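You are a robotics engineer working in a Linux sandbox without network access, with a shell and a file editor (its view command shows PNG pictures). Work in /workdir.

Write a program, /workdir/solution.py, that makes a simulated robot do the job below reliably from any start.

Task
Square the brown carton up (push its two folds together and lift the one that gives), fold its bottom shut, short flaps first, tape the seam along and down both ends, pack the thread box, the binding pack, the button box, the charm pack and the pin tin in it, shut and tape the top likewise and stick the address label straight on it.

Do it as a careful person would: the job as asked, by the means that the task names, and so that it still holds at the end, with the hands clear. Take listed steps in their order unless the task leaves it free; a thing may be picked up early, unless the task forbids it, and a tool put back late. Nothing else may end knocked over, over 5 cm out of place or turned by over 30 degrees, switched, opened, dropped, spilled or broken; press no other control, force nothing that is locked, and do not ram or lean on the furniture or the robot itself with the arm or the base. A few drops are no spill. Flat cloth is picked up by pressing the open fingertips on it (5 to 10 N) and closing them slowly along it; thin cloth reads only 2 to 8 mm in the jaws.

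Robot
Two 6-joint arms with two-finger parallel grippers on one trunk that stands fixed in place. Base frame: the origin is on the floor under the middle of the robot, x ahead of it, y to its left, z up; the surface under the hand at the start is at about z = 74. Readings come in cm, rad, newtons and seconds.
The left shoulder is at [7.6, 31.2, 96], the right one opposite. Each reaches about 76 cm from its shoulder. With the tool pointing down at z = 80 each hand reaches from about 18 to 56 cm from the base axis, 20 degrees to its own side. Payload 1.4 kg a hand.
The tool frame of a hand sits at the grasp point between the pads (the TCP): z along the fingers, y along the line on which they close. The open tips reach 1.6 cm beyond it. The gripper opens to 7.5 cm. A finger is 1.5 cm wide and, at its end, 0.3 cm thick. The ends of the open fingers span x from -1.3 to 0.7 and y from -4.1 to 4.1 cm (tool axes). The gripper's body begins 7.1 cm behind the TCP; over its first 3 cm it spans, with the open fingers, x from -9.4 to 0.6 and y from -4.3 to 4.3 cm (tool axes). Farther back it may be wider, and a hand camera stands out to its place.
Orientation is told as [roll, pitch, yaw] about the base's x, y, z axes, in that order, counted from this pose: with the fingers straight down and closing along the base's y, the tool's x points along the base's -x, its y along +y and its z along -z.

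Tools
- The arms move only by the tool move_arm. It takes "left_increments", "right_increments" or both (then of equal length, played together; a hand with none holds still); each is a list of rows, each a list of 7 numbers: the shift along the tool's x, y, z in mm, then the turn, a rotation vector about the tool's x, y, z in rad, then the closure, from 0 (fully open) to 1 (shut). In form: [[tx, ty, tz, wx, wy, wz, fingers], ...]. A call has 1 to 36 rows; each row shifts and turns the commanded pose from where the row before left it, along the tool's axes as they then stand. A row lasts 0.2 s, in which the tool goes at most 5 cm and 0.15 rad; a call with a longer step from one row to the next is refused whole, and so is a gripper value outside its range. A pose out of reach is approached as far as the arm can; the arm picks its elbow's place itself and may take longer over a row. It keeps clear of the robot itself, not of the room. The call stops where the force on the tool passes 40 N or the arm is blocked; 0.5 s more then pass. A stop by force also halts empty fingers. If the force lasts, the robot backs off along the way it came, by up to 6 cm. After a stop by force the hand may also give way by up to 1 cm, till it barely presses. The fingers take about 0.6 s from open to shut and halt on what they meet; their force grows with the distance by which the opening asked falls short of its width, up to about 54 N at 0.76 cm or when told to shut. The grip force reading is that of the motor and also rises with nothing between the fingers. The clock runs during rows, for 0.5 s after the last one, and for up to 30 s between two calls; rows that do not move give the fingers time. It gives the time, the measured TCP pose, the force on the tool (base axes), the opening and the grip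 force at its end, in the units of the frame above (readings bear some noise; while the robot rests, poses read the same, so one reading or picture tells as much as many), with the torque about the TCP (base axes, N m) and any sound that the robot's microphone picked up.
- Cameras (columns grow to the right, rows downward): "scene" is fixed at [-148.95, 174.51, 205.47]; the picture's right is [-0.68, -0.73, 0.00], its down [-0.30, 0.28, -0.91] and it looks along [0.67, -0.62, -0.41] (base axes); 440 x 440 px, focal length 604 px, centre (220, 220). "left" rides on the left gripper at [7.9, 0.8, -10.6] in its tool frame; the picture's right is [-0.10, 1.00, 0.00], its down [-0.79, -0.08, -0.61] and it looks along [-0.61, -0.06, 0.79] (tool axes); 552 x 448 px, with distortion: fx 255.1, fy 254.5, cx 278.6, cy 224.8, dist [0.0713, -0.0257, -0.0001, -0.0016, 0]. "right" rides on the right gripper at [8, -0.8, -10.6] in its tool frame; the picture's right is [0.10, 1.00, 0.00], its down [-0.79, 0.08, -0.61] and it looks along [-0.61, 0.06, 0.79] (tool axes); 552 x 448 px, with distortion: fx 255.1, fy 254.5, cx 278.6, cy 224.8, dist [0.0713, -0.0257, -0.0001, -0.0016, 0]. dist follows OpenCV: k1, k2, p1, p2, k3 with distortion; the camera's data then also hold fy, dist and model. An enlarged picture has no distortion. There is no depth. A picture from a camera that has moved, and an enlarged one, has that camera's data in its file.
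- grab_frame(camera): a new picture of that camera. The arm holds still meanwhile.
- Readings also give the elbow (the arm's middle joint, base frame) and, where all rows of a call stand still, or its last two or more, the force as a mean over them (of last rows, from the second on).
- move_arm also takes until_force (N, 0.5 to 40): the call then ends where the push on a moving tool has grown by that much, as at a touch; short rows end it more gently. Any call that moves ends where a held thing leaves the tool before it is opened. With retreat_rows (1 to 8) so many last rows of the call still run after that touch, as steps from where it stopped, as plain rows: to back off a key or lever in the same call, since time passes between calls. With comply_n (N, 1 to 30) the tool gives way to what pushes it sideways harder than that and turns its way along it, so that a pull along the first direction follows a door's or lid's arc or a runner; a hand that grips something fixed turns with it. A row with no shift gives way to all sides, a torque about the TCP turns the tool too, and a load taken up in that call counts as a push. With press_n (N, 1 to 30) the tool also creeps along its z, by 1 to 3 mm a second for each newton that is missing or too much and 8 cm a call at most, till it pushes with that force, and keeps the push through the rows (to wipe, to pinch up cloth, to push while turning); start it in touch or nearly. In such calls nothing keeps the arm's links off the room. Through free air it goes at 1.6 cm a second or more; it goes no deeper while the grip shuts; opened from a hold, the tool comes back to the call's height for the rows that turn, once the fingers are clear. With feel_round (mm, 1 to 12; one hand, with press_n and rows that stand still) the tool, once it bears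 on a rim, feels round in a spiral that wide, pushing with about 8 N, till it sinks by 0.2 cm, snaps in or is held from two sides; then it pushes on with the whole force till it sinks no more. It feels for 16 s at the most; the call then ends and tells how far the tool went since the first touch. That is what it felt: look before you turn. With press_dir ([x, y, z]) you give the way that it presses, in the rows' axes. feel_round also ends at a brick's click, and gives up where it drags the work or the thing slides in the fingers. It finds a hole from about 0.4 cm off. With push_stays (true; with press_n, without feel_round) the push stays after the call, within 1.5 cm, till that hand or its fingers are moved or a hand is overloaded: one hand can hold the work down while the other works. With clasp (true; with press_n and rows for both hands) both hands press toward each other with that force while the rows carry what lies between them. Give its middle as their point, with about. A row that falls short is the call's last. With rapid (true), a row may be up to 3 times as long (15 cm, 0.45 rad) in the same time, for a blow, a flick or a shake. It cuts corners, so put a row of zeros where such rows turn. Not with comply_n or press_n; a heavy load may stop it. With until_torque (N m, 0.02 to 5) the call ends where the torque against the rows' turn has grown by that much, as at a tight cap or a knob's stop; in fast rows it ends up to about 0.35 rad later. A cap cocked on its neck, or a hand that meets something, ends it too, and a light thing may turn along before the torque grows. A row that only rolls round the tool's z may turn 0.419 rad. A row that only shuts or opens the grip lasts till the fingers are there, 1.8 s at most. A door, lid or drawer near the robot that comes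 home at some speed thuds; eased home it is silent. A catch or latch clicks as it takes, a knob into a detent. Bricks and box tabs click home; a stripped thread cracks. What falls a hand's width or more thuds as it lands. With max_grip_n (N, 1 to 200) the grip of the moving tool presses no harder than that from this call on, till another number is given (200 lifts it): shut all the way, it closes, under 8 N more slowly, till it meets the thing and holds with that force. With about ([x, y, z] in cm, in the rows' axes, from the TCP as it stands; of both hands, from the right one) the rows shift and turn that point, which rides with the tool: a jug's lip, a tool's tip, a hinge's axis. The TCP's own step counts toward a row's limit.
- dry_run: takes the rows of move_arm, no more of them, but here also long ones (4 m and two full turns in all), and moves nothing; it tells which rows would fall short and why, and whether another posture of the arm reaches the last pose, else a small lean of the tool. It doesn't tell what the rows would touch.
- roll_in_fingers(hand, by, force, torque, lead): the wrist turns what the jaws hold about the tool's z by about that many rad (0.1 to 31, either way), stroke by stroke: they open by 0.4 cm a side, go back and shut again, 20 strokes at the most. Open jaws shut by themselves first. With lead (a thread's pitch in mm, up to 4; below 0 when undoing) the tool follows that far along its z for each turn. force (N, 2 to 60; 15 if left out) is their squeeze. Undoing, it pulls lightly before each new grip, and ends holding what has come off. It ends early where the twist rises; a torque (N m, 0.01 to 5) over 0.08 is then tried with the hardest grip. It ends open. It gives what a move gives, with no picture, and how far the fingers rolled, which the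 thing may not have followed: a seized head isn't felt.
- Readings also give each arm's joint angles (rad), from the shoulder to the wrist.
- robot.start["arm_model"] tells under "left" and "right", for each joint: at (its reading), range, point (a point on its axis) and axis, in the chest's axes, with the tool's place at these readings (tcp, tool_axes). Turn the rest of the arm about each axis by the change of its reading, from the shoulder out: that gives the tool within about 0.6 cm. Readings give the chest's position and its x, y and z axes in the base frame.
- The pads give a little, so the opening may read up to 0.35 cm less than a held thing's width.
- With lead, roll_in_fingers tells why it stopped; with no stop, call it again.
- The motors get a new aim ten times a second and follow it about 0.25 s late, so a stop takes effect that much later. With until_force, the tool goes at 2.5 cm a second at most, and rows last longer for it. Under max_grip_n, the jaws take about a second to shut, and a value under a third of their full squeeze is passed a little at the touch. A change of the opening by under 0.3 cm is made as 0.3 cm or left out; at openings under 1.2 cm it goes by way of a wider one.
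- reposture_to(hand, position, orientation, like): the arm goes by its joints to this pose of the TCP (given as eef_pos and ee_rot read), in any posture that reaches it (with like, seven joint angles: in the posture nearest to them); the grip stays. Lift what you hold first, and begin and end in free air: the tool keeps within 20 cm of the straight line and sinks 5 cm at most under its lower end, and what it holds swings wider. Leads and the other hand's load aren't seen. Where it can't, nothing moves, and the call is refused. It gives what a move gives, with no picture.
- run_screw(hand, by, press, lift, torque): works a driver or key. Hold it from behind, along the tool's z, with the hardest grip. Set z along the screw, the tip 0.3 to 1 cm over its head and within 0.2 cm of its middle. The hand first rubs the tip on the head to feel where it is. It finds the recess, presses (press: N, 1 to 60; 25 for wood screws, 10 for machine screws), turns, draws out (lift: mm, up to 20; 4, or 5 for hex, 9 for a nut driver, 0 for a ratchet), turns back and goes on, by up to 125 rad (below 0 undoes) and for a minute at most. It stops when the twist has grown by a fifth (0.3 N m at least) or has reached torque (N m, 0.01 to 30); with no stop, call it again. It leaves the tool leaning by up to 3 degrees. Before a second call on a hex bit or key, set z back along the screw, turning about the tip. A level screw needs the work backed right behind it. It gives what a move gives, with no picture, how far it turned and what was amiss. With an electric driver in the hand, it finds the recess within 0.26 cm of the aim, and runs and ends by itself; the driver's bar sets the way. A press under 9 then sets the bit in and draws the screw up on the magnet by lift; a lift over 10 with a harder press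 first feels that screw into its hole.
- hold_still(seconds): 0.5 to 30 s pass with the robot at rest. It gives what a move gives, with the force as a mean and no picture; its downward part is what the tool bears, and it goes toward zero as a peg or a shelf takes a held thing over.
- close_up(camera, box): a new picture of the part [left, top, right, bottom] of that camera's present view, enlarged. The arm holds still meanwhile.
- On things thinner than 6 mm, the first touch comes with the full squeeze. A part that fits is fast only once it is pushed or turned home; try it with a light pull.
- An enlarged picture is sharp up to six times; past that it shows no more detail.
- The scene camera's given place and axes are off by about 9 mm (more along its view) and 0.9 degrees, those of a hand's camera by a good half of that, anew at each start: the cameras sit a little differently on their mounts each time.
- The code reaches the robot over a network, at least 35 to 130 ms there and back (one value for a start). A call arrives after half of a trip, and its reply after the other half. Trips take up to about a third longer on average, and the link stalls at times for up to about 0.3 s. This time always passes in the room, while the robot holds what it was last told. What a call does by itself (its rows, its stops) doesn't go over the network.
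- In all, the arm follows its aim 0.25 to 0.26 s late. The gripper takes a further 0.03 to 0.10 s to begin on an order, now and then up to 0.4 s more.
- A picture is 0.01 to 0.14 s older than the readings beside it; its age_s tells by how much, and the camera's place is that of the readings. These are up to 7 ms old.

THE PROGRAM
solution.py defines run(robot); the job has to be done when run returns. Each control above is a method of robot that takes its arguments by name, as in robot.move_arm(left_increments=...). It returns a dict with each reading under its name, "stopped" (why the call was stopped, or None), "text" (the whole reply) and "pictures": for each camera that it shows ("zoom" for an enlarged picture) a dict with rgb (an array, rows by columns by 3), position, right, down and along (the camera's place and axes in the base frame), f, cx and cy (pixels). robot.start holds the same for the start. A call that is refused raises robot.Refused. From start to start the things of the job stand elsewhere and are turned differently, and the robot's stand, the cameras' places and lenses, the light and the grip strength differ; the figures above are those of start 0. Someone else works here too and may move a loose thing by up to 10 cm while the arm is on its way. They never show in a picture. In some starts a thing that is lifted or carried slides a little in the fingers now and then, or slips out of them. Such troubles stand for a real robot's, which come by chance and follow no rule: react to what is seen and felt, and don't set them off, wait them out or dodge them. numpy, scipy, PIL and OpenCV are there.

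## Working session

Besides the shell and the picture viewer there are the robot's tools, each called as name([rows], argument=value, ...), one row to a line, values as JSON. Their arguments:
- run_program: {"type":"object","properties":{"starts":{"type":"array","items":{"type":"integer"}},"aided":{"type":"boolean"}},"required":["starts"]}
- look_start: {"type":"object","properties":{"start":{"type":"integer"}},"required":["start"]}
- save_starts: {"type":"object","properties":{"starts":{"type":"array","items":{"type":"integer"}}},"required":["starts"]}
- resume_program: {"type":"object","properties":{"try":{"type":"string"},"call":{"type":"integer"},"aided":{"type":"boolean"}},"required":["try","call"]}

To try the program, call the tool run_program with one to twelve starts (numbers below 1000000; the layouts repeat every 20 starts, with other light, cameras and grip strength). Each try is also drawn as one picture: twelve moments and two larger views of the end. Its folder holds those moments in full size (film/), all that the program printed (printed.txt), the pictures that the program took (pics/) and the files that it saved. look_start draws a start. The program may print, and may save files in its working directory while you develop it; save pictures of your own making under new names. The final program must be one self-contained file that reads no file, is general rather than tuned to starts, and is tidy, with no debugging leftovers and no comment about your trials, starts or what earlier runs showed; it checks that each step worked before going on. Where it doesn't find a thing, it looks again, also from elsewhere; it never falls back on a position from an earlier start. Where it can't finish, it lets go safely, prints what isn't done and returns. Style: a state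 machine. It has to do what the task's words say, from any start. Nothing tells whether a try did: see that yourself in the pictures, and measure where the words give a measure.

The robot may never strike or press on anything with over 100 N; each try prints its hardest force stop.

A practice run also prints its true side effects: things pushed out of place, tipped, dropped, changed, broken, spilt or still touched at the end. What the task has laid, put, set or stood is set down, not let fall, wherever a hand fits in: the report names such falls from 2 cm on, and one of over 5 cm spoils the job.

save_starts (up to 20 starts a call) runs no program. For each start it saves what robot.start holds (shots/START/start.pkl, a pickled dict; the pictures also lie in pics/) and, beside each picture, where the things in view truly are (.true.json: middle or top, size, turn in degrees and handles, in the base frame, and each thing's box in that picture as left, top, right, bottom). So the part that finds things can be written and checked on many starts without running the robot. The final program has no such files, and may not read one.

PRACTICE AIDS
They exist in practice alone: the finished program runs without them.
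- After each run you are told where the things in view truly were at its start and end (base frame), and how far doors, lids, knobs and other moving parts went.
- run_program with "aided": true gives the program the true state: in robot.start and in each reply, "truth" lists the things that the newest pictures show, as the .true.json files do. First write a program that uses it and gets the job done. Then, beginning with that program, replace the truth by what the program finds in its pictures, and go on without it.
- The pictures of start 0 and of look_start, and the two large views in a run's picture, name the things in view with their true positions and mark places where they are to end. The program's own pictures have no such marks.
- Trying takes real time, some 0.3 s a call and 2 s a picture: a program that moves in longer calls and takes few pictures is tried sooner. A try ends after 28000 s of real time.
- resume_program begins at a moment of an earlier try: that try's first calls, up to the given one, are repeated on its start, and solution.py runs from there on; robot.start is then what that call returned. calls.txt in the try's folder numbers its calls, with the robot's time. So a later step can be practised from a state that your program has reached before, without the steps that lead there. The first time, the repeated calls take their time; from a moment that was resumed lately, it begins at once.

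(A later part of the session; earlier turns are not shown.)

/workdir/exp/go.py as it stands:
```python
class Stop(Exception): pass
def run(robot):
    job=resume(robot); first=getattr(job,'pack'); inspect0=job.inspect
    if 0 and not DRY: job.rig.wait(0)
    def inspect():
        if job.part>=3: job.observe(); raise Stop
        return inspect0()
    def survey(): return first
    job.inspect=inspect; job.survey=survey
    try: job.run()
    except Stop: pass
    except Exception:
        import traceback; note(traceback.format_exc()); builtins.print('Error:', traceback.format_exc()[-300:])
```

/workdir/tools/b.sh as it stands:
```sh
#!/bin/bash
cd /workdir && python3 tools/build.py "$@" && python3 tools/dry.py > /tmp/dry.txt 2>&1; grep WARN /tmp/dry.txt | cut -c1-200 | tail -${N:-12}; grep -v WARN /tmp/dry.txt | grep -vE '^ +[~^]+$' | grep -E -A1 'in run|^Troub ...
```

```bash
cd /workdir && cat src/10_base.py src/20_arm.py src/25_space.py src/40_rig.py
```

```text
"""Squares up a flat carton, tapes its bottom, packs it, tapes its top and labels it.

Lengths are in cm, forces in N, angles in degrees where a name says so and else in rad.
Poses are 4 x 4 matrices in the base frame.
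"""
import re
from collections import Counter, namedtuple
from dataclasses import dataclass
from functools import cached_property, lru_cache
from itertools import product

import cv2
import numpy as np
from scipy import ndimage
from scipy.optimize import least_squares
from scipy.spatial.distance import cdist
from scipy.spatial.transform import Rotation

TABLE = 74.0                       # height of the mat
SQUARE = 2.54                      # side of a square of the mat's grid
X, Y, Z = np.eye(3)
DOWN = np.diag([-1.0, 1.0, -1.0])  # tool axes with the fingers straight down
JAW = 7.5                          # widest opening
TIP = 1.6                          # how far the fingertips reach beyond the TCP
FINGERTIP = np.array([-0.3, 0.0, TIP])
PAD = np.array([-0.3, 0.0, 0.8])   # about which a thing turns if it slides in the fingers


class Trouble(Exception):
    """A step did not come out as it should."""


# ---------------------------------------------------------------- geometry

def unit(v):
    v = np.asarray(v, float)
    return v / np.linalg.norm(v, axis=-1, keepdims=True)


def turn(vector):
    """Rotation matrix of a rotation vector."""
    return cv2.Rodrigues(np.asarray(vector, float))[0]


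def turn_vector(matrix):
    return Rotation.from_matrix(matrix).as_rotvec()


def about(axis, degrees):
    return turn(np.asarray(axis, float) * np.radians(degrees))


def pose(position=(0, 0, 0), axes=np.eye(3)):
    matrix = np.eye(4)
    matrix[:3, :3] = axes
    matrix[:3, 3] = position
    return matrix


def inverse(matrix):
    return pose(-matrix[:3, :3].T @ matrix[:3, 3], matrix[:3, :3].T)


def apply(matrix, points):
    return np.asarray(points, float) @ matrix[:3, :3].T + matrix[:3, 3]


def shifted(matrix, offset):
    return pose(matrix[:3, 3] + offset, matrix[:3, :3])


def mix(a, b, share):
    return np.asarray(a, float) * (1 - share) + np.asarray(b, float) * share


def between(a, b, share, point=(0, 0, 0)):
    """The pose that lies a share of the way from a to b, if one of its points goes straight."""
    rotation = a[:3, :3] @ turn(share * turn_vector(a[:3, :3].T @ b[:3, :3]))
    return tool_at(mix(apply(a, point), apply(b, point), share), rotation, point)


def gap(a, b):
    """Distance and angle between two poses."""
    return (np.linalg.norm(a[:3, 3] - b[:3, 3]),
            np.linalg.norm(turn_vector(a[:3, :3].T @ b[:3, :3])))


def flat_pose(x, y, z, yaw):
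    return pose((x, y, z), about(Z, yaw))


def heading(matrix):
    """Direction of a pose's x axis in degrees."""
    return np.degrees(np.arctan2(matrix[1, 0], matrix[0, 0]))


def wrap(value, period=360.0):
    return (value + period / 2) % period - period / 2


def hand_axes(yaw=0.0, pitch=0.0, roll=0.0):
    """Fingers down, leant to the left by roll and forward by pitch, then turned by yaw."""
    return about(Z, yaw) @ about(Y, -pitch) @ about(X, roll) @ DOWN


def tool_at(point, axes, tool_point=(0, 0, 0)):
    """The tool pose that brings a point of the tool to a point of the room."""
    return pose(np.asarray(point, float) - axes @ np.asarray(tool_point, float), axes)


def nearest_rotation(matrix):
    u, _, vt = np.linalg.svd(matrix)
    return u @ vt


# ---------------------------------------------------------------- one arm

JOINTS = [0, 1, 3, 4, 5, 6]                                 # the readings that are real joints
STIFFNESS = np.array([80.0, 80.0, 80.0, 10.0, 10.0, 10.0])  # of the motors, N m / rad
FLEX = np.radians([0.0, 0.05, 0.1, 0.35, 0.5, 0.0])         # bending that no reading shows, per N m
GRIP_FLEX = np.radians([0.0, 0.0, 0.0, 0.0, 0.0, 1.5])      # and that of the fingers under a load
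LINK_MASS = np.array([0.3, 1.3, 0.9, 0.4, 0.4, 0.65])
UPPER_ARM, FOREARM, FOREARM_KINK, WRIST = 26.4, 25.22, 0.2402, 7.39
LEAST_BEND = 0.25                                           # keeps the elbow short of straight
WRIST_TO_TCP = np.array([4.4, 0.0, 16.66])
SEAT_LEAN = np.radians([0.0, -1.0, 0.0])                    # of an arm's seat on the stand


class Arm:
    """Kinematics of one arm, with the errors of its joint readings, its camera's mount and its seat.

    read and command are in the robot's own coordinates; all other poses are true ones.
    """

    def __init__(self, name, start):
        model = start["arm_model"][name]
        chest = np.array(start["chest position"], float)
        self.name = name
        self.side = 1 if name == "left" else -1
        self.home_angles = np.array(model["at"])[JOINTS]
        self.limits = np.array(model["range"])[JOINTS]
        self.limits[2, 0] = FOREARM_KINK + LEAST_BEND
        self.points = np.array(model["point"])[JOINTS] + chest
        self.axes = unit(np.array(model["axis"])[JOINTS])
        self.home = pose(np.array(model["tcp"]) + chest, nearest_rotation(np.array(model["tool_axes"]).T))
        self.base = np.array([*self.points[0, :2], self.points[1, 2]])
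        self.adjust(np.zeros(18))
        self.mat_colour = None
        self.hold(None)
        self.push, self.point = np.zeros(3), FINGERTIP
        self.take(start)
        self.command, self.sure = self.read, True
        self.goal = self.now()
        self.closure = float(np.clip(1 - self.opening / JAW, 0, 1))

    def adjust(self, errors):
        self.errors, self.offsets, self.mount = errors, errors[:6], errors[6:12]
        self.seat = tool_at(self.base + errors[15:], turn(SEAT_LEAN + errors[12:15]), self.base)

    def hold(self, thing, grip=np.eye(4), cargo=np.zeros((0, 4)), load=None):
        """Notes what the hand carries and the tool's pose in its frame; spheres that cover it, and its weight
        and centre, are given in the tool's frame."""
        self.holding, self.gripped, self.grip, self.cargo, self.load = thing, grip, grip, cargo, load
        self.flex = FLEX + (GRIP_FLEX if load else 0)

    def allow_for_slide(self, grip):
        """Notes that the tool has come to another pose in the held thing's frame than it was gripped with."""
        change = inverse(grip) @ self.grip
        self.grip, self.cargo = grip, carried(change, self.cargo)
        self.load = self.load and (self.load[0], apply(change, self.load[1]))

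    def has_lost(self):
        return self.holding is not None and self.opening < self.holding.width - 0.7

    def take(self, reply):
        name = self.name
        self.angles = np.array(reply[name + "_joint angles"])[JOINTS]
        axes = Rotation.from_euler("xyz", reply[name + "_ee_rot"]).as_matrix() @ DOWN
        self.read = pose(reply[name + "_eef_pos"], axes)
        self.opening = reply[name + "_opening"]
        self.force = np.array(reply.get(name + "_mean force", reply[name + "_wrist_force"]))

    def chain(self, angles):
        """Tool pose, and a point and the direction of each joint's axis."""
        moved = self.seat
        points, axes = [], []
        for point, axis, change in zip(self.points, self.axes, angles - self.home_angles):
            points.append(apply(moved, point))
            axes.append(moved[:3, :3] @ axis)
            rotation = turn(axis * change)
            moved = moved @ pose(point - rotation @ point, rotation)
        return moved @ self.home, np.array(points), np.array(axes)

    def solve(self, tool):
        """Joint angles for a tool pose, and their least distance from a limit (below 0: out of reach)."""
        tool = inverse(self.seat) @ tool
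        wrist = apply(tool, -WRIST_TO_TCP) - self.base
        azimuth = np.arctan2(wrist[1], wrist[0])
        axes = turn(-azimuth * Z) @ tool[:3, :3]
        lean = np.arcsin(np.clip(axes[1, 2], -1, 1))
        dip = wrap(np.arctan2(axes[0, 2], axes[2, 2]) - 2.4, 2 * np.pi) + 2.4
        out = np.hypot(wrist[0], wrist[1]) - 2.0 - WRIST * np.sin(dip)
        up = wrist[2] - WRIST * np.cos(dip)
        cosine = (out ** 2 + up ** 2 - UPPER_ARM ** 2 - FOREARM ** 2) / (2 * UPPER_ARM * FOREARM)
        bend = np.arccos(np.clip(cosine, -1, np.cos(LEAST_BEND)))
        shoulder = np.arctan2(out, up) - np.arctan2(FOREARM * np.sin(bend), UPPER_ARM + FOREARM * np.cos(bend))
        elbow = bend + FOREARM_KINK
        rest = (turn((dip - np.pi) * Y) @ turn(lean * X) @ DOWN).T @ axes
        angles = np.array([-self.side * azimuth, shoulder, elbow, dip - shoulder - elbow,
                           np.pi / 2 + self.side * lean, -self.side * np.arctan2(rest[1, 0], rest[0, 0])])
        angles[2] -= max(cosine - np.cos(LEAST_BEND), 0) / np.sin(LEAST_BEND)
        read = angles - self.offsets
        return angles, min(np.min(read - self.limits[:, 0]), np.min(self.limits[:, 1] - read))

    def within(self, angles, margin):
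        """The nearest true joint angles whose readings keep a margin from their limits."""
        return np.clip(angles - self.offsets, *(self.limits + (margin, -margin)).T) + self.offsets

    @staticmethod
    def torques(points, axes, at, force):
        return np.einsum("ij,ij->i", axes, np.cross(at - points, force)) / 100

    def load_torques(self, tool, points, axes):
        if self.load is None:
            return np.zeros(6)
        weight, centre = self.load
        return self.torques(points, axes, apply(tool, centre), -weight * Z)

    def sag(self, tool, points, axes):
        """How far each joint bends under the arm's own weight and its load."""
        centres = [points[0], points[1:3].mean(0), points[2:4].mean(0), points[4], points[5],
                   apply(tool, (-4, 0, -8))]
        total = self.load_torques(tool, points, axes)
        for link, (mass, centre) in enumerate(zip(LINK_MASS, centres)):
            total[:link + 1] += self.torques(points, axes, centre, -9.81 * mass * Z)[:link + 1]
        return self.flex * total

    def changed(self, tool, angles, change):
        """The tool pose after a small change of the joint angles."""
        return self.chain(angles + change)[0] @ inverse(self.chain(angles)[0]) @ tool

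    def now(self):
        """Where the tool truly is."""
        tool, points, axes = self.chain(self.angles)
        pushing = self.torques(points, axes, apply(tool, self.point), self.push)
        bent = self.sag(tool, points, axes) - self.flex * pushing / 2
        return self.changed(self.seat @ self.read, self.angles, self.offsets + bent)

    def effort(self, shift):
        """The further push that would shift the working point so."""
        tool, points, axes = self.chain(self.angles)
        levers = np.cross(axes, apply(tool, self.point) - points)
        give = levers.T @ (levers * (1 / STIFFNESS + self.flex)[:, None]) / 100
        return np.linalg.solve(give, shift)

    def miss(self):
        return apply(self.goal, self.point) - apply(self.now(), self.point)

    def eased(self, tool, point, margin=0.06):
        """A pose turned about one of its points as little as keeps the joints a margin from their limits."""
        at = apply(tool, point)
        for _ in range(8):
            angles = self.solve(tool)[0]
            excess = self.within(angles, margin) - angles
            bound = np.abs(excess) > 2e-3
            if not bound.any():
                break
            tried = [self.solve(tool_at(at, turn(0.005 * axis) @ tool[:3, :3], point))[0] for axis in (X, Y, Z)]
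            step = np.linalg.lstsq((tried - angles).T[bound] / 0.005, excess[bound], rcond=0.02)[0]
            tool = tool_at(at, turn(step / max(1, np.linalg.norm(step) / 0.1)) @ tool[:3, :3], point)
        return tool

    def aim(self, tool, force, point):
        """The command under which the tool rests at a pose while one of its points pushes with a force."""
        tool = self.eased(tool, point)
        angles, room = self.solve(tool)
        if room < 0:
            raise Trouble("the %s hand cannot reach %s" % (self.name, tool[:3, 3].round(1)))
        reached, points, axes = self.chain(angles)
        pushing = self.torques(points, axes, apply(reached, point), force)
        change = (pushing - self.load_torques(reached, points, axes)) / STIFFNESS
        change += self.flex * pushing - self.sag(reached, points, axes)
        change = self.within(angles + change, 0.015) - self.offsets - angles
        return inverse(self.seat) @ self.changed(tool, angles, change)



# ---------------------------------------------------------------- room to move

def beads(start, end, radius, count):
    """A row of spheres (x, y, z, radius)."""
    return np.c_[np.linspace(start, end, count), np.full(count, radius)]


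def carried(matrix, spheres):
    return np.c_[apply(matrix, spheres[:, :3]), spheres[:, 3]]


Block = namedtuple("Block", "frame half sides")


def block(frame, size, centre=(0, 0, 0), sides=4):
    """A box or, with many sides, a drum."""
    return Block(frame @ pose(centre), np.asarray(size, float) / 2, sides)


@lru_cache(maxsize=None)
def hand_spheres(side, opening):
    rows = [beads((-4.4, 0, -12), (-4.4, 0, -17), 3.1, 3), beads((-1, 0, -13), (6, 0.6 * side, -11), 0.6, 3),
            [(8.9, 0.8 * side, -11.6, 2.1)]]
    rows += [beads((-7.8, y, -8.0), (-1.0, y, -8.0), 1.6, 3) for y in (-2.7, 0, 2.7)]
    rows += [beads((x, y, -6.8), (x, y, -8.6), 0.4, 2) for x in (-9, 0.2) for y in (-3.9, 3.9)]
    for up, front, thickness in ((0.3, -1.2, 0.3), (1.6, -2, 0.55), (3.4, -3.5, 1), (5.2, -5.4, 1.6), (7, -9.4, 2.5)):
        for sign in (-1, 1):
            y = sign * (opening / 2 + thickness - 0.3)
            rows.append(beads((0.3, y, TIP - up), (front + 0.3, y, TIP - up), 0.3, 2 + int(-front / 2.5)))
    return np.vstack(rows)


def body(arm, tool, opening):
    """Spheres that cover an arm and what it carries, or None where it cannot take the pose."""
    angles, room = arm.solve(tool)
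    if room < 0.02:
        return None
    outward, across, up = (arm.seat[:3, :3] @ turn(-arm.side * angles[0] * Z)).T
    upper, fore, ahead = (outward * np.sin(dip) + up * np.cos(dip) for dip in np.cumsum(angles[1:4]))
    back = np.cross(ahead, across)
    base = apply(arm.seat, arm.base)
    elbow = base + 2 * outward + UPPER_ARM * upper
    knuckle = apply(tool, -WRIST_TO_TCP)
    wrist = knuckle - WRIST * ahead
    hand = np.vstack([hand_spheres(arm.side, round(opening, 1)), arm.cargo])
    return np.vstack([carried(tool, hand), beads(knuckle + 4 * back, knuckle + 6.5 * back, 3.2, 2),
                      beads(wrist, wrist + 4 * back + 3 * ahead, 3.4, 2), beads(wrist - 23 * fore, wrist, 3.8, 7),
                      beads(elbow - 1.5 * across, elbow + 1.5 * across, 4.4, 2),
                      beads(elbow, (elbow + base) / 2, 4.0, 4)])


def distance_to_blocks(spheres, blocks):
    frames, halves = np.array([b.frame for b in blocks]), np.array([b.half for b in blocks])
    beyond = np.abs((spheres[None, :, :3] - frames[:, None, :3, 3]) @ frames[:, :3, :3]) - halves[:, None]
    outside = np.linalg.norm(np.maximum(beyond, 0), axis=2) + np.minimum(beyond.max(2), 0)
    return (outside - spheres[:, 3]).min()


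def distance_between(a, b):
    return (cdist(a[:, :3], b[:, :3]) - a[:, 3:] - b[:, 3]).min()


FURNITURE = [block(np.eye(4), (80, 200, 20), (63, 0, TABLE - 10)),              # table
             block(np.eye(4), (34, 80, 20), (0, 0, 76)),                        # stand that bears the arms
             block(np.eye(4), (10, 10, 80), (0, 0, 130)),                       # mast
             block(pose((66, 0, TABLE), about(Y, 20)), (20, 44, 34), (10, 0, 17))]  # instruction board

# ---------------------------------------------------------------- moving

class Way:
    """A waypoint: tool pose, opening of the jaws (None: as it is), and the push of the tool's working point."""

    def __init__(self, tool, opening=None, push=(0, 0, 0), point=FINGERTIP):
        self.tool, self.opening, self.push, self.point = tool, opening, np.asarray(push, float), point


def heard(reply):
    """The sounds that the microphone picked up during a call."""
    return set(re.findall(r"\w+", " ".join(re.findall(r"heard:(.*)", reply["text"]))))


def rest_pose(arm):
    return pose((30, 48 * arm.side, 98), hand_axes(0, 10, 0))


class Rig:
    """Both arms and the cameras, in true coordinates."""

    def __init__(self, robot):
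        self.robot = robot
        self.left, self.right = self.arms = Arm("left", robot.start), Arm("right", robot.start)
        self.calibration = Calibration(self.arms)
        self.things = {}               # the blocks that cover each thing on the table
        self.random = np.random.default_rng(0)

    def call(self, control, **arguments):
        try:
            reply = getattr(self.robot, control)(**arguments)
        except self.robot.Refused as refusal:
            raise Trouble("the robot refused: %s" % refusal) from None
        for arm in self.arms:
            arm.take(reply)
        return reply

    def rows(self, arm, ways, counts):
        """The rows that lead an arm through its waypoints, and the state after each."""
        rows, states = [], []
        command, goal, push, closure = arm.command, arm.goal, arm.push, arm.closure
        for way, count in zip(ways, counts):
            target = closure if way.opening is None else float(np.clip(1 - way.opening / JAW, 0, 1))
            for share in np.arange(1, count + 1) / count:
                tool, pushing = between(goal, way.tool, share, way.point), mix(push, way.push, share)
                aimed = arm.aim(tool, pushing, way.point)
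                distance, angle = gap(command, aimed)
                if distance > 4.9 or angle > 0.148:
                    aimed = between(command, aimed, min(4.9 / (distance + 1e-9), 0.148 / (angle + 1e-9)))
                step = inverse(command) @ aimed
                fingers = closure + share * (target - closure)
                rows.append([float(v) for v in (*step[:3, 3] * 10, *turn_vector(step[:3, :3]), fingers)])
                command = aimed
                states.append((command, tool, pushing, fingers))
            goal, push, closure = way.tool, way.push, target
        return rows, states

    def move(self, paths, speed=15.0, spin=35.0, rest=0, **options):
        """Leads the arms through their waypoints together, at so many cm and degrees a second."""
        paths = {arm: [w if isinstance(w, Way) else Way(w) for w in (p if isinstance(p, list) else [p])]
                 for arm, p in paths.items()}
        length = max(len(ways) for ways in paths.values())
        counts = np.ones(length, int)
        for arm, ways in paths.items():
            ways += [ways[-1]] * (length - len(ways) + rest)
            goal, aimed = arm.goal, arm.command
            for index, way in enumerate(ways[:length]):
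                following = arm.aim(way.tool, way.push, way.point)
                distance, angle = np.maximum(gap(goal, way.tool), gap(aimed, following))
                needed = max(distance / speed, np.degrees(angle) / spin) / 0.2
                counts[index] = max(counts[index], int(np.ceil(needed - 0.05)))
                goal, aimed = way.tool, following
        counts = [*counts, *[1] * rest]
        plans = {arm: self.rows(arm, ways, counts) for arm, ways in paths.items()}
        total = sum(counts)
        for first in range(0, total, 36):
            last = min(first + 36, total)
            rows = {arm.name + "_increments": plan[0][first:last] for arm, plan in plans.items()}
            reply = self.call("move_arm", **rows, **options)
            for arm, plan in plans.items():
                arm.command, arm.goal, arm.push, arm.closure = plan[1][last - 1]
                arm.point = paths[arm][-1].point
            short = max(map(float, re.findall(r"short by ([\d.]+) cm", reply["text"])), default=None)
            for arm in plans if reply["stopped"] or short is not None else []:
                arm.sure = False
            if reply["stopped"] or (short or 0) > 1:
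                for arm in plans:
                    arm.command, arm.goal, arm.push = arm.read, arm.now(), np.zeros(3)
                raise Trouble("an arm was stopped: " + (reply["stopped"] or "out of reach"))
        return reply

    def insist(self, steps, most=6.0, within=0.4, tries=2, level=False, **options):
        """Leads the arms through steps and pushes harder, by so many newtons at most, where they fall behind."""
        extra = {arm: np.zeros(3) for arm in self.arms}
        counted = np.array([1, 1, 0 if level else 1])
        for step in steps:
            for _ in range(tries):
                self.move({arm: Way(way.tool, way.opening, way.push + extra[arm], way.point)
                           for arm, way in step.items()}, **options)
                for arm in step:
                    more = extra[arm] + 0.8 * arm.effort(arm.miss() * counted) * counted
                    extra[arm] = more / max(1, np.linalg.norm(more) / most)
                if max(np.linalg.norm(arm.miss() * counted) for arm in step) < within:
                    break

    def other(self, arm):
        return self.right if arm is self.left else self.left

    def clearance(self, arm, tool, opening, skip=(), alone=False):
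        """How far an arm at a pose stays from the room and, unless it is taken to be alone, from the other arm."""
        spheres = body(arm, tool, opening)
        if spheres is None:
            return -10.0
        blocks = FURNITURE + [b for name, blocks in self.things.items() if name not in skip for b in blocks]
        least = distance_to_blocks(spheres, blocks)
        other = self.other(arm)
        others = None if alone else body(other, other.eased(other.goal, other.point), JAW * (1 - other.closure))
        return least if others is None else min(least, distance_between(spheres, others) - 1.0)

    def route(self, arm, goal, opening, margin=2.0):
        """Tool poses that lead an arm round everything to a goal, or None."""
        if self.clearance(arm, goal, opening) < -1.0:
            return None
        ends = [arm.goal, goal]
        start, end = (arm.within(arm.solve(tool)[0], 0.03) for tool in ends)
        rooms = [self.clearance(arm, tool, opening) for tool in ends]

        def leg(a, b):
            count = 1 + int(max(np.abs(b - a) * (20, 20, 18, 11, 9, 7)))
            tools = [arm.chain(a + (b - a) * share)[0] for share in np.arange(1, count + 1) / count]
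            for index in self.random.permutation(count):
                tool = tools[index]
                near = [max(room, -1.0) - 0.4 + 0.15 * gap(tool, at)[0] for room, at in zip(rooms, ends)]
                if self.clearance(arm, tool, opening) < min(margin, *near):
                    return None
            return tools

        def lifted(tool, spread):
            offset = self.random.normal(size=3) * spread + Z * self.random.uniform(0, 3 * spread)
            angles, room = arm.solve(shifted(tool, offset - tool[:3, 2] * self.random.uniform(0, 2 * spread)))
            return arm.within(angles, 0.1)

        direct = leg(start, end)
        if direct is not None:
            return direct[:-1] + [goal]
        trees = [[(start, [])], [(end, [])]]
        for attempt in range(240):
            tree, facing = trees[attempt % 2], trees[1 - attempt % 2]
            origin, way = tree[self.random.integers(len(tree)) if attempt % 4 > 1 else 0]
            via = lifted(arm.chain(origin)[0], 2.0 + attempt / 40)
            if attempt > 20 and attempt % 3 == 0:
                via = via + self.random.uniform(0, 0.6) * (arm.home_angles * (0, 1, 1, 1, 1, 0) - via)
            out = leg(origin, via)
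            if out is None:
                continue
            tree.append((via, way + out))
            for meeting, rest in sorted(facing, key=lambda node: np.abs(node[0] - via).max())[:3]:
                across = leg(via, meeting)
                if across is not None:
                    tools = way + out + across[:-1] + rest[::-1]
                    return (tools if attempt % 2 == 0 else tools[::-1]) + [goal]
        return None

    def travel(self, arm, way, speed):
        """Takes one arm through free air to a waypoint, if there is a way."""
        opening = JAW * (1 - arm.closure)
        arm.goal = arm.eased(arm.goal, arm.point)
        if way.opening is not None and way.opening < opening - 0.3:
            self.move({arm: Way(arm.goal, way.opening)}, rest=1)
            opening = way.opening
        tools = self.route(arm, arm.eased(way.tool, way.point), arm.opening if len(arm.cargo) else opening)
        if tools is not None:
            self.move({arm: [Way(tool) for tool in tools[:-1]] + [Way(way.tool, None, way.push, way.point)]},
                      speed=speed, spin=42)
            if way.opening is not None and way.opening > opening + 0.3:
                self.move({arm: way}, rest=1)
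            if not arm.sure:
                self.renew_command(arm)
        return tools is not None

    def renew_command(self, arm):
        """After a stop it is not known exactly where an arm is told to be, so it is told anew."""
        orientation = Rotation.from_matrix(arm.command[:3, :3] @ DOWN).as_euler("xyz")
        self.call("reposture_to", hand=arm.name, position=arm.command[:3, 3].tolist(), orientation=orientation.tolist(),
                  like=np.insert(arm.angles, 2, 0).tolist())
        arm.sure = True

    def back_off(self, arm):
        """Ends a hand's push, and its pinch unless it carries a thing, and draws it back and up as far as it can."""
        arm.goal, pinching = arm.now(), arm.holding is None and arm.opening > 0.15
        self.move({arm: Way(arm.goal, max(arm.opening + 1, 3) if pinching else None)}, rest=2)
        for back, up in ((5, 3), (2, 4), (4, 0), (0, 2)):
            tool = shifted(arm.goal @ pose((0, 0, -back)), up * Z)
            if self.clearance(arm, tool, arm.opening) > min(self.clearance(arm, arm.goal, arm.opening), 1):
                self.move({arm: tool}, speed=6)
                break

    def go(self, goals, speed=25.0):
        """Takes the arms to their waypoints one after the other; one that is in the way steps aside."""
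        waiting = {arm: way if isinstance(way, Way) else Way(way) for arm, way in goals.items()}
        aside = list(waiting)[1:]
        while waiting:
            done = next((arm for arm, way in waiting.items() if self.travel(arm, way, speed)), None)
            if done is not None:
                del waiting[done]
            elif not aside or not self.travel(aside[0], Way(rest_pose(aside.pop())), speed):
                raise Trouble("no free way for the %s hand" % next(iter(waiting)).name)

    def grip(self, openings, **options):
        """Sets the jaws and gives them time."""
        ways = {arm: Way(arm.goal, opening, arm.push, arm.point) for arm, opening in openings.items()}
        return self.move(ways, rest=3, **options)

    def seize(self, arm, thing, force):
        """Shuts the jaws on a thing."""
        self.grip({arm: 0}, max_grip_n=force)
        note(thing.name, arm.opening)
        if abs(arm.opening - thing.width) > 0.5:
            raise Trouble("the hand missed the " + thing.name)
        del self.things[thing.name]

    def lift(self, arm):
        """Lifts what a hand has gripped, and makes sure that it has come along."""
        self.move({arm: shifted(arm.goal, 5.5 * Z)}, speed=7)
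        if arm.has_lost():
            raise Trouble("the %s has slipped out" % arm.holding.name)

    def set_down(self, arm, frame):
        """Lays what a hand holds at a place, lets go and draws back; what has drooped turns level on its far end."""
        tool, end = frame @ arm.gripped, apply(arm.grip, max(arm.cargo[:, :3], key=np.linalg.norm))
        offsets = [apply(frame, end) - apply(tool @ inverse(between(arm.grip, arm.gripped, share, PAD)), end)
                   for share in (0, 0.3, 0.65)]
        arc = [shifted(tool, offset) for offset in offsets if offset[2] > 1] + [shifted(tool, 0.1 * Z)]
        above = shifted(arc[0], 4 * Z), shifted(arc[0], 9 * Z)
        self.go({arm: max(above, key=lambda at: min(self.clearance(arm, at, arm.opening, alone=True), 0))}, speed=18)
        self.move({arm: arc}, speed=4)
        arm.hold(None)
        self.move({arm: tool})
        self.grip({arm: min(arm.opening + 2.3, JAW)})
        self.move({arm: tool @ pose((0, 0, -6))})

    def wait(self, seconds):
        self.call("hold_still", seconds=seconds)

    def look(self, arm):
        view = View(self.robot.grab_frame(camera=arm.name)["pictures"][arm.name])
        self.calibration.place(arm, view)
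        return view
```

```bash
cd /workdir && cat src/62_gun.py src/66_label.py; cat tools/sum.sh tools/go.sh tools/faults.sh; cat exp/dev.py
```

```text
# ---------------------------------------------------------------- the tape gun

# Its frame lies in its middle, with x toward the roller and z up while it lies on its side.
ROLLER, ROLLER_RADIUS = np.array([14.15, -5.05, 0.0]), 1.2
BLADE = np.array([13.0, -2.6, 0.0])
GUN_LEVEL = TABLE + 2.9
GUN_WEIGHT, GUN_BALANCE = 4.3, np.array([2.5, 0.5, 0.0])
FOREHAND = pose((-5.6, -1.75, -0.2), hand_axes(0, 25, 0))     # the grip that reaches it where it is kept
BACKHAND = pose((-5.0, -1.75, -0.7), hand_axes(180, -6, 0))   # the grip that can tape
GUN_PARK = flat_pose(38, -55, GUN_LEVEL, 40)                  # where both grips reach it
GUN_SPHERES = np.vstack(
    [beads((-14.3, -1.75, z), (-3, -1.75, z), 1.2, 6) for z in (-0.7, 0.7)]
    + [[(3.6 + 4.4 * np.cos(a), 0.9 + 4.4 * np.sin(a), z, 1.0) for a in np.arange(0, 6.28, 0.63)] for z in (-1.9, 1.9)]
    + [beads((-4, -2.7, -2.6), (11, -4.6, -2.6), 0.3, 6), beads(ROLLER - 1.7 * Z, ROLLER + 1.7 * Z, ROLLER_RADIUS, 3)])
GUN = Thing("tape gun", {"red": 1.0, "tape": 1.0}, level=GUN_LEVEL, turns=1, width=2.2,
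            shape=[block(np.eye(4), (12.8, 1.85, 3), (-8.8, -1.75, 0)),
                   block(np.eye(4), (10.6, 10.6, 4.7), (3.6, 0.95, 0.2), 24)],
            bulk=[block(np.eye(4), (13, 2.2, 3.8), (-8.9, -1.75, 0)), block(np.eye(4), (10.7, 10.7, 5.8), (3.6, 0.9, 0)),
                  block(np.eye(4), (7, 5, 5.8), (12, -3.8, 0))])


def gun_over(carton, along, height, tilt):
    """The gun's pose with its roller in the plane of the seam and its handle raised by tilt degrees."""
    axes = about(Y, -tilt) @ np.array([-X, Z, Y]).T
    return carton @ tool_at((along, 0, height), axes, ROLLER)


def gun_room(rig, frame, grip):
    """How much room the hand has to take the gun at a place or to lay it there; below 0 it cannot."""
    tools = [frame @ grip @ pose((0, 0, -back)) for back in (0, 6)] + [shifted(frame @ grip, 5 * Z)]
    return min(min(10 * rig.right.solve(tool)[1] - 0.3, rig.clearance(rig.right, tool, 4.5, (GUN.name,), True) + 0.5)
               for tool in tools)


def grip_gun(rig, frame, grip):
    hand, tool = rig.right, frame @ grip
    rig.go({hand: Way(tool @ pose((0, 0, -6)), 4.5)})
    rig.move({hand: tool}, speed=8)
    rig.seize(hand, GUN, 200)
    hand.hold(GUN, grip, carried(inverse(grip), GUN_SPHERES), (GUN_WEIGHT, apply(inverse(grip), GUN_BALANCE)))


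def tape_shows(views, carton):
    """Whether a band that differs from the card beside it runs along the seam and down the near wall."""
    top, across = LONG_HINGE + CARD / 2, np.arange(-5.5, 5.6, 0.25)
    places = [(along, top, Z) for along in np.arange(-10.5, 11, 1.5)] + [(LENGTH / 2, top - down, X) for down in (1, 2.5, 4)]
    points = apply(carton.frame, [[(along, y, height) for y in across] for along, height, _ in places])
    normals = np.array([normal for _, _, normal in places]) @ carton.frame[:3, :3].T
    contrast = np.full(len(places), np.nan)
    for view in views:
        pixels = view.project(points)
        tones = view.sample(view.tones, pixels) * (1, 1, 0.5)
        tones[view.sample(view.clear, pixels) < 0.99] = np.nan
        tones[(unit(view.eye - points[:, 0]) * normals).sum(1) < 0.2] = np.nan
        middle, *sides = (np.median(tones[:, band], axis=1) for band in (abs(across) < 1.6, across < -3.4, across > 3.4))
        contrast = np.fmax(contrast, np.fmin(*np.linalg.norm(middle - sides, axis=2)))
    note("   tape", *np.nan_to_num(100 * contrast, nan=-1).astype(int))
    return np.isnan(contrast).sum() < 6 and np.nanmin(contrast) > 0.035


class Taping:
    """One strip of tape: up the far wall, along the seam, and down the near wall.

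    It begins while the gripped gun still lies on the table.
    """

    END, TOP = LENGTH / 2 + ROLLER_RADIUS, LID + ROLLER_RADIUS   # the roller's middle on a wall and on the flaps
    LEG = 5.5

    def __init__(self, rig, carton):
        self.rig, self.hand, self.frame = rig, rig.right, carton.frame
        self.extra = np.zeros(3)       # push that makes up for the drag, in the carton's axes
        self.rise = 0.0                # by how much the roller lies higher than the arm's readings tell
        self.at = None                 # the roller's last step: along the seam, height and tilt
        self.whole = True              # no break has been heard
        self.first_seen, self.slide = GUN.in_hand(rig.look(self.hand), BACKHAND), np.zeros(5)

    def gun_has_slid(self):
        """Looks how the gun sits in the fingers, and allows for a small change from now on."""
        seen = GUN.in_hand(self.rig.look(self.hand), BACKHAND, self.first_seen + self.slide)
        self.slide = (seen - self.first_seen) * (1, 0, 0, 1, 0)
        grip = slid(BACKHAND, self.slide)
        change = np.linalg.norm(apply(inverse(grip), ROLLER) - apply(inverse(self.hand.grip), ROLLER))
        note("   slid", seen - self.first_seen, change)
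        if change > 0.6:
            self.hand.allow_for_slide(grip)
        if abs(self.slide[3]) > 13:
            raise Trouble("the gun has swung round in the fingers")
        return change > 0.6

    def way(self, along, height, tilt, push=(0, 0, 0)):
        return Way(gun_over(self.frame, along, height - self.rise, tilt) @ self.hand.grip, None,
                   self.frame[:3, :3] @ push, apply(inverse(self.hand.grip), ROLLER))

    def roll(self, steps, normal=(0, 0, 0), force=0.0):
        """Leads the roller through steps while it presses along a normal, and never back; returns the sounds."""
        hand, axes, normal, sounds = self.hand, self.frame[:3, :3], np.asarray(normal, float), set()
        for step in steps:
            ahead = unit((step[0] - self.at[0], 0, step[1] - self.at[1]))
            if self.gun_has_slid():
                sounds |= heard(self.rig.move({hand: self.way(*step, -normal)}, speed=4, spin=20))
            for _ in range(3):
                sounds |= heard(self.rig.move({hand: self.way(*step, normal * force + self.extra)}, speed=4, spin=20))
                miss = hand.miss() @ axes
                if np.linalg.norm(miss) > 3.2:
                    raise Trouble("the roller has left its way")
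                miss -= normal * (normal @ miss)
                behind = miss @ ahead
                self.extra = self.extra + 0.7 * hand.effort(axes @ (miss - 0.5 * ahead * min(behind, 0))) @ axes
                self.extra /= max(1, np.linalg.norm(self.extra) / 6)
                note("roll", step, apply(inverse(self.frame) @ hand.now(), hand.point), self.extra, hand.opening, np.degrees(np.arcsin(-(hand.now() @ inverse(hand.grip))[2, ::2])), *sounds)
                if behind < 0.5:
                    break
            self.at = step
        return sounds

    def lay(self, steps, normal, force, overlap=None):
        """Rolls where tape has to be heard paying out, and not breaking.

        The step with the given index may run onto the strip of the carton's other end, which clicks as a break does.
        """
        sounds = [self.roll([step], normal, force) for step in steps]
        self.whole &= any("rip" in heard_there for heard_there in sounds)
        self.whole &= all("snap" not in heard_there or index == overlap for index, heard_there in enumerate(sounds))

    def shut_flaps(self):
        """The left hand's open fingers press both long flaps down."""
        hand, axes = self.rig.left, lean_axes(self.frame, 30, 0, 180)
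        self.rig.go({hand: touch(self.frame, (6, 0, LID + 8), axes, opening=JAW)})
        steps = ((4, 0, JAW), (3, 8, 7), (1.5, 14, 6), (0.3, 20, 5))
        self.rig.move({hand: [touch(self.frame, (6, 0, LID + rise), axes, -force * Z, opening)
                              for rise, force, opening in steps]}, speed=4, rest=1)
        note("shut", hand.miss())
        if hand.miss()[2] < -0.8:
            raise Trouble("the long flaps do not go down")

    def steady(self, point, lean):
        """One fingertip holds the carton; more force than this would drive it into the card."""
        hand, axes = self.rig.left, lean_axes(self.frame, *lean)
        lift_off(self.rig, [hand], self.frame[:3, :3] @ (1.5, -2, 3))
        self.rig.go({hand: touch(self.frame, (*point, LID + 3), axes, opening=0)})
        self.rig.move({hand: [touch(self.frame, (*point, LID + 0.4), axes, -force * Z) for force in (0, 13)]}, speed=4)

    def far_half(self):
        hand, end, top = self.hand, self.END, self.TOP
        start = (-end, LID - self.LEG, 96)
        self.rig.go({hand: self.way(-end - 2.5, *start[1:])}, speed=15)
        if self.gun_has_slid():
            self.rig.move({hand: self.way(-end - 2.5, *start[1:])}, speed=4)
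        self.rig.move({hand: [self.way(*start), self.way(*start, 7 * X + 0.7 * Z)]}, speed=3, rest=3)
        self.at, self.extra = start, 1.5 * Z
        self.lay([(-end, LID - depth, 96) for depth in (4, 2.5, 1.2)], X, 7, overlap=0)
        self.roll([(-end, LID - 0.9, 96)], X, 1)
        self.extra /= 2
        self.roll([(-end, top, 95), (-9.8, top, 92)])
        self.extra[2] = 0
        self.lay([(-9, top, 90), (-7, top, 88), (-4.5, top, 84)], -Z, 11)

    def near_half(self):
        end, top = self.END, self.TOP
        self.steady((1.8, -6.3), (16, -47, 173))
        self.extra = 1.3 * X
        self.lay([(-1.5, top, 76), (1.5, top, 68), (4.5, top, 59), (7.5, top, 51), (10.3, top, 45)], -Z, 9)
        self.steady((-2.5, -2.2), (22, -46, 179))
        self.extra /= 2
        self.roll([(11, top, 45)], -Z, 1)
        self.rise = np.clip(self.hand.miss()[2] - CARD / 2, 0, 0.8)
        self.roll([(end + 0.6, top - 0.2, 43), (end + 0.7, LID - 0.6, 41), (end + 0.4, LID - 1.8, 40)])
        self.extra = -0.5 * Z
        self.roll([(end - 0.2, LID - 2.0, 40)], -X, 3)
        self.extra[2] -= 1
        self.lay([(end, LID - depth, 40) for depth in (3.6, self.LEG)], -X, 6, overlap=1)

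    def cut(self):
        """Tips the gun till its blade bites, and backs off."""
        hand = self.hand
        for tilt in range(47, 73, 5):
            reach = max(ROLLER_RADIUS, -apply(gun_over(np.eye(4), 0, 0, tilt), BLADE)[0])
            way = self.way(LENGTH / 2 + reach, LID - self.LEG, tilt, self.extra - 6 * X)
            if "snap" in heard(self.rig.move({hand: way}, speed=3, spin=15)):
                break
        note("cut", tilt)
        self.rig.move({hand: self.way(self.END + 4, LID - 5, 58)}, speed=3)
        lift_off(self.rig, [self.rig.left], (0, 2, 3))


# ---------------------------------------------------------------- the label

# Its frame lies in its middle, with x pointing away from the end that overhangs the feeder.
LABEL_LENGTH = 11.4
LABEL = Thing("address label", {"white": 1.0}, [block(np.eye(4), (11.6, 7.7, 0.02))], TABLE + 7.5, 2,
              bulk=[block(np.eye(4), (11.8, 12, 7.5), (2.6, 0, -3.8))])   # the feeder under it
LABEL_PINCH = -4.3
LABEL_ON_CARTON = flat_pose(0, 3.9, LONG_HINGE + CARD / 2, 180)   # beside the seam


def pinch(frame, swing, along=LABEL_PINCH, rise=0.0, back=0.0):
    """The tool's pose with one finger under the label and one over it; the arm is swung aside by so many degrees."""
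    axes = about(Z, swing) @ about(Y, 22) @ np.array([-Y, -Z, X]).T
    return frame @ tool_at((along, 0, rise) - back * about(Z, swing) @ X, axes, FINGERTIP)


def take_label(rig, frame):
    """Pinches the label's free end and peels it off; returns the swing of the grip."""
    hand = rig.right

    def room(swing):
        return min(min(rig.clearance(hand, pinch(frame, swing, back=back), 3, skip=(LABEL.name,)), 2.0) for back in (0, 4))

    swing = max((0, 6, -6, 12, -12, 18), key=room)
    rig.go({hand: Way(pinch(frame, swing, back=4.2), 3)})
    rig.move({hand: pinch(frame, swing)}, speed=4, rest=1)
    rig.grip({hand: 0})
    rig.move({hand: [pinch(frame, swing, rise=9), pinch(frame, swing, rise=12, back=1.5)]}, speed=4)
    note("label", swing, hand.opening)
    hand.hold(LABEL, pinch(np.eye(4), swing), np.vstack([beads((x, 0, 2), (x, 2.5, 11.5), 1, 5) for x in (-3.3, -0.3, 2.7)]))
    return swing


def on_label(frame, x, y, rise, force=0.0):
    return touch(frame, (x, y, rise), frame[:3, :3] @ hand_axes(80, -13, -18), -force * Z, 0)


def lay_label(rig, frame, swing):
    """Sets the label's far end down first, and lets go of the near end while the left hand holds it."""
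    left, right = rig.arms
    free = LABEL_LENGTH / 2 - LABEL_PINCH + 0.25

    def held(degrees):
        return pinch(frame, swing, LABEL_LENGTH / 2 - free * np.cos(np.radians(degrees)), free * np.sin(np.radians(degrees)))

    rig.go({right: shifted(held(35), 4 * Z)}, speed=12)
    for degrees in (35, 25, 12, 3.5):
        rig.move({right: held(degrees)}, speed=3, rest=1)
    right.hold(None)
    rig.go({left: on_label(frame, 2, 0, 3)})
    rig.move({left: [on_label(frame, 2, 0, 0.3), on_label(frame, 2, 0, 0.3, 10)]}, speed=4)
    rig.move({right: Way(held(4), 1.2)}, rest=2)
    rig.move({right: [pinch(frame, swing, rise=1, back=1), pinch(frame, swing, rise=1, back=5)]}, speed=3)
    rig.move({right: pinch(frame, swing, rise=5, back=8)})
    lift_off(rig, [left])
    rig.go({arm: rest_pose(arm) for arm in rig.arms})


def press_label(rig, frame):
    """Dabs the label down all over; rubbing it would drag the carton along."""
    spots = [(x, y * (-1) ** row) for row, x in enumerate(np.linspace(4.7, -4.7, 6)) for y in (-2.5, 0, 2.5)]
    rig.go({rig.left: on_label(frame, *spots[0], 3)})
    rig.move({rig.left: [on_label(frame, *spot, rise, force) for spot in spots
                         for rise, force in ((1.3, 0), (0.3, 8), (0.3, 8), (1.3, 0))]}, speed=6)
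    lift_off(rig, [rig.left])
#!/bin/bash
# summary of runs: sum.sh 063
for D in /workdir/runs/$1_start*; do echo "== ${D##*_}: $(grep settle $D/log.txt | awk '{printf "%s ",$4}') $(grep STATE $D/log.txt | grep -v inspect | awk '{printf "%s ",$5}' | sed 's/fold_//g; s/_carton//g; s/_gun//g; s/stick_//; s/survey park //; s/pack pack pack pack pack/PACK5/')"
grep -E 'Trouble|STOPPED|short by|no way|Traceback|Not done| label \(' $D/log.txt | cut -c1-${W:-200}; done
#!/bin/bash
# go.sh RUN:CALL STATE UNTIL_PART [wait [extra file]] -> solution.py that resumes the machine
cd /workdir; cat > exp/go.py <<END
class Stop(Exception): pass
def run(robot):
    job=resume(robot); first=getattr(job,'$2'); inspect0=job.inspect
    if ${4:-0} and not DRY: job.rig.wait(${4:-0})
    def inspect():
        if job.part>=$3: job.observe(); raise Stop
        return inspect0()
    def survey(): return first
    job.inspect=inspect; job.survey=survey
    try: job.run()
    except Stop: pass
    except Exception:
        import traceback; note(traceback.format_exc()); builtins.print('Error:', traceback.format_exc()[-300:])
END
CP=$1 tools/b.sh exp/truth.py $5 exp/go.py
cd /workdir; export OMP_NUM_THREADS=1
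for k in "$@"; do echo $k; done | xargs -P 2 -I{} sh -c 'SRC=/tmp/sol_f.py FAULT={} timeout 500 python3 tools/dry.py > /tmp/fault_{}.txt 2>&1'; for k in "$@"; do echo "== $k: $(grep -c 'fault at' /tmp/fault_$k.txt)"; grep -v 'fault at' /tmp/fault_$k.txt | sort | uniq -c | cut -c1-200; done


# ======== dev helpers
import builtins, pickle, os, time
np.set_printoptions(precision=2, suppress=True, linewidth=220)
STATES = "recover park_gun inspect align square stand move_carton fold_short fold_long tape turn_over pack stick_label return_gun check_tape shove slide look_in check_label".split()
DRY = globals().get('DRY', False); DEV = {'shot': 0, 'truth': {}, 'rig': None}
def fmt(a):
    if isinstance(a, (float, np.floating)): return '%.2f' % a
    if isinstance(a, (tuple, list, np.ndarray)) and len(a) and all(isinstance(x, (int, float, np.number)) for x in a): return '(' + ' '.join('%.4g' % round(float(x), 2) for x in a) + ')'
    return str(a)
def note(*a):
    r = DEV['rig'] and DEV['rig'].robot
    with open('log.txt', 'a') as f: builtins.print(*(['%d' % r.n] if r else []), *map(fmt, a), file=f)
def print(*a): note('PRINT', *a); builtins.print(*a)
class Spy:
    def __init__(s, robot): s._r = robot; s.start = robot.start; s.Refused = robot.Refused; s.n = 0; s.last = robot.start
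    def __getattr__(s, name):
        f = getattr(s._r, name)
        def call(**k):
            s.n += 1; r = f(**k)
            if r.get('stopped'): note('   STOPPED', r['stopped'], '|', ' / '.join(l for l in r['text'].split('\n') if not l.startswith(('left_', 'right_', 'chest', 'time')))[:600])
            if r.get('truth') and r.get('pictures'): s.truth = {t['name']: t for t in r['truth']}; DEV['truth'].update(s.truth)
            if 'time_s' in r: s.last = r
            for line in r['text'].split('\n'):
                if line != 'heard: rip' and any(w in line for w in ('sound', 'heard', 'short', 'stopped', 'left the', 'slid', 'reach')): note('   !', line[:250])
            return r
        return call
_rig_init = Rig.__init__
def rig_init(self, robot):
    _rig_init(self, Spy(robot)); DEV['rig'] = self; DEV['scene'] = robot.start['pictures']['scene']
    DEV['truth'].update({t['name']: t for t in robot.start.get('truth') or []})
Rig.__init__ = rig_init
_look = Rig.look
def look(self, arm):
    if DRY: return None
    self.robot.truth = {}; v = _look(self, arm); v.truth = self.robot.truth; v.call = self.robot.n; v.tool = arm.now(); return v
Rig.look = look
def keep(kind, views, **more):
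    if DRY: return
    os.makedirs('k', exist_ok=True); out = []
    for v in views:
        d = {k: x for k, x in v.__dict__.items() if k not in ('arm', 'rgb') and not k.startswith('_') and k not in ('tones', 'clear')}; d['side'] = v.arm.side; d['png'] = cv2.imencode('.png', v.rgb)[1]; out.append(d)
    pickle.dump(dict(views=out, **more), open('k/%03d_%s.pkl' % (DEV['rig'].robot.n, kind), 'wb'))
def shot(tag, centre=(42, -9, 84), size=24):
    if DRY: return
    v = View(DEV['scene']); c = np.array(centre, float); uv = v.project(c); h = min(220, max(37, v.focal[0] * size / np.linalg.norm(c - v.eye))); uv = np.clip(uv, h, 440 - h)
    r = DEV['rig'].robot.close_up(camera='scene', box=[int(uv[0] - h), int(uv[1] - h), int(uv[0] + h), int(uv[1] + h)])
    os.makedirs('s', exist_ok=True); cv2.imwrite('s/%03d_%s.png' % (DEV['rig'].robot.n, tag), r['pictures']['zoom']['rgb'][..., ::-1])
def seen(views):
    T = {}
    for v in views: T.update(getattr(v, 'truth', None) or {})
    return T
def true_carton(T, guess):
    """(Carton, residual) that fits the truth's plates, in the symmetry nearest to the guess"""
    P = {n[13:] or 'front wall': t for n, t in T.items() if n.startswith('brown carton') and 'inside' not in n}
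    if len(P) < 3: return None, 99
    best = None; wall = next((t['now'] if 'back' not in n else 180 - t['now'] for n, t in P.items() if n.endswith('wall') and 'now' in t), 90 - abs(guess.shear))
    for names, sign in ((('left', 'right', 'front', 'back'), 1), (('right', 'left', 'back', 'front'), 1), (('right', 'left', 'front', 'back'), -1), (('left', 'right', 'back', 'front'), -1)):
        ends = ('bottom', 'top')[::sign]; fl = [[P.get('%s %s flap' % (n, e), {}).get('now', g) for n, g in zip(names, gs)] for e, gs in zip(ends, (guess.flaps, guess.under))]
        keys = ['%s wall' % n for n in names] + ['%s %s flap' % (n, e) for e in ends for n in names]; idx = [i for i, k in enumerate(keys) if k in P]; C = np.array([P[keys[i]]['centre'] for i in idx])
        for lying in (guess.lying, not guess.lying):
            make = lambda p: Carton(p, lying, sign * (90 - wall), *fl)
            B = np.array([b[0][:3, 3] for b in make((0, 0, 0)).blocks()])[idx]; b, c = B - B.mean(0), C - C.mean(0)
            a = np.degrees(np.arctan2(np.sum(b[:, 0] * c[:, 1] - b[:, 1] * c[:, 0]), np.sum(b[:, :2] * c[:, :2]))); t = C.mean(0) - about(Z, a) @ B.mean(0)
            res = np.abs(B @ about(Z, a).T + (t[0], t[1], 0) - C).max(); a = guess.place[2] + wrap(a - guess.place[2])
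            cost = res + abs(a - guess.place[2]) / 100 + np.abs(np.array(fl[1]) - guess.under).max() / 100
            if best is None or cost < best[0]: best = (cost, make((t[0], t[1], a)), res)
    return best[1], best[2]
def tell(c): return '%s %s sh %.0f fl %s un %s' % ('lying' if c.lying else 'stands', fmt(c.place), c.shear, fmt(c.flaps.round()), fmt(c.under.round()))
def true_flat(t, guess, turns=1, offset=0):
    a = t['yaw'] + offset
    if guess is not None: a = heading(guess) + wrap(a - heading(guess), 360 / turns)
    return flat_pose(*t['centre'], a)
_travel = Rig.travel
def travel_dev(self, arm, way, speed):
    t0 = time.process_time(); ok = _travel(self, arm, way, speed); dt = time.process_time() - t0
    if not ok:
        def parts(tool):
            tool = arm.eased(tool, way.point); S = body(arm, tool, arm.opening)
            if S is None: return 'unreachable'
            o = self.other(arm); B = body(o, o.eased(o.goal, o.point), o.opening)
            D = {k: round(float(distance_to_blocks(S, b)), 1) for k, b in {**self.things, 'room': FURNITURE}.items()}
            return {k: d for k, d in D.items() if d < 3}, B is not None and round(float(distance_between(S, B)), 1)
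        note('   no way', arm.name, '%.1fs' % dt, 'from', parts(arm.goal), 'to', parts(way.tool))
    return ok
Rig.travel = travel_dev
def checkpoint(job):
    rig = job.rig; st = dict(arms=[{**a.__dict__, 'holding': a.holding and a.holding.name} for a in rig.arms], things={k: [tuple(b) for b in v] for k, v in rig.things.items()}, mat=rig.calibration.mat, scene=DEV['scene'] | {'rgb': np.zeros((440, 440, 3), np.uint8)}, n=rig.robot.n, truth=DEV['truth'], off=DEV.get('off'),
        job={k: (v.__dict__ if isinstance(v, Carton) else [GOODS.index(g) for g in v] if k == 'goods' else v) for k, v in job.__dict__.items() if k not in ('rig', 'surveyed', 'inspect', 'survey')})
    os.makedirs('cp', exist_ok=True); data = pickle.dumps(st); assert b'__main__' not in data; open('cp/%d.pkl' % rig.robot.n, 'wb').write(data)
def resume(robot):
    import base64, zlib
    st = pickle.loads(zlib.decompress(base64.b64decode(STATE))); rig = Rig.__new__(Rig); rig.robot = Spy(robot); rig.robot.n = st['n']; DEV.update(truth=st['truth'], off=st['off'], rig=rig, scene=st['scene'])
    rig.left, rig.right = rig.arms = Arm.__new__(Arm), Arm.__new__(Arm)
    for a, d in zip(rig.arms, st['arms']): a.__dict__.update(d); a.holding = {t.name: t for t in (GUN, LABEL, *GOODS)}.get(a.holding); a.gripped = d.get('gripped', a.grip)
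    rig.calibration = Calibration(rig.arms); rig.calibration.mat = st['mat']; rig.calibration.settled = True; rig.things = {k: [Block(*b) for b in v] for k, v in st['things'].items()}; rig.random = np.random.default_rng(0)
    if DRY: robot.cmd = {a.name: a.command for a in rig.arms}; robot.op = {a.name: a.opening for a in rig.arms}
    job = Job.__new__(Job); job.stowed = False; job.strips = []; job.patch_before = 0; job.__dict__.update(st['job']); job.rig = rig; DEV['job'] = job; job.goods = [GOODS[i] for i in job.goods]
    for k, v in st['job'].items():
        if isinstance(v, dict) and 'lying' in v: c = Carton.__new__(Carton); c.__dict__.update(v); setattr(job, k, c)
    return job
def wrap_state(name):
    f = getattr(Job, name)
    def state(self):
        if name != 'survey': checkpoint(self)
        return f(self)
    state.__name__ = name; setattr(Job, name, state)
for _n in STATES: wrap_state(_n)
_settle = Calibration.settle
def settle(self, views):
    keep('survey', views, arms=[a.__dict__ for a in self.arms], mat=self.mat); ok = _settle(self, views)
    note('settle', ok, ''.join('-' if v.grid is None else 'x' if np.abs(self.miss(v) / self.NOISE).max() > 4 else 'o' for v in views)); return ok
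Calibration.settle = settle
_run = run
def run(robot):
    try: _run(robot)
    except Exception:
        import traceback; note(traceback.format_exc()); builtins.print('Error:', traceback.format_exc()[-300:])
```

```bash
cd /workdir && sed -i 's/| label \\(//' tools/sum.sh && cat tools/sum.sh && tools/go.sh 073_start32:151 tape 2 2>&1 | tail -5
```

```text
#!/bin/bash
# summary of runs: sum.sh 063
for D in /workdir/runs/$1_start*; do echo "== ${D##*_}: $(grep settle $D/log.txt | awk '{printf "%s ",$4}') $(grep STATE $D/log.txt | grep -v inspect | awk '{printf "%s ",$5}' | sed 's/fold_//g; s/_carton//g; s/_gun//g; s/stick_//; s/survey park //; s/pack pack pack pack pack/PACK5/')"
grep -E 'Trouble|STOPPED|short by|no way|Traceback|Not done' $D/log.txt | cut -c1-${W:-200}; done
dry ok, t=145
```

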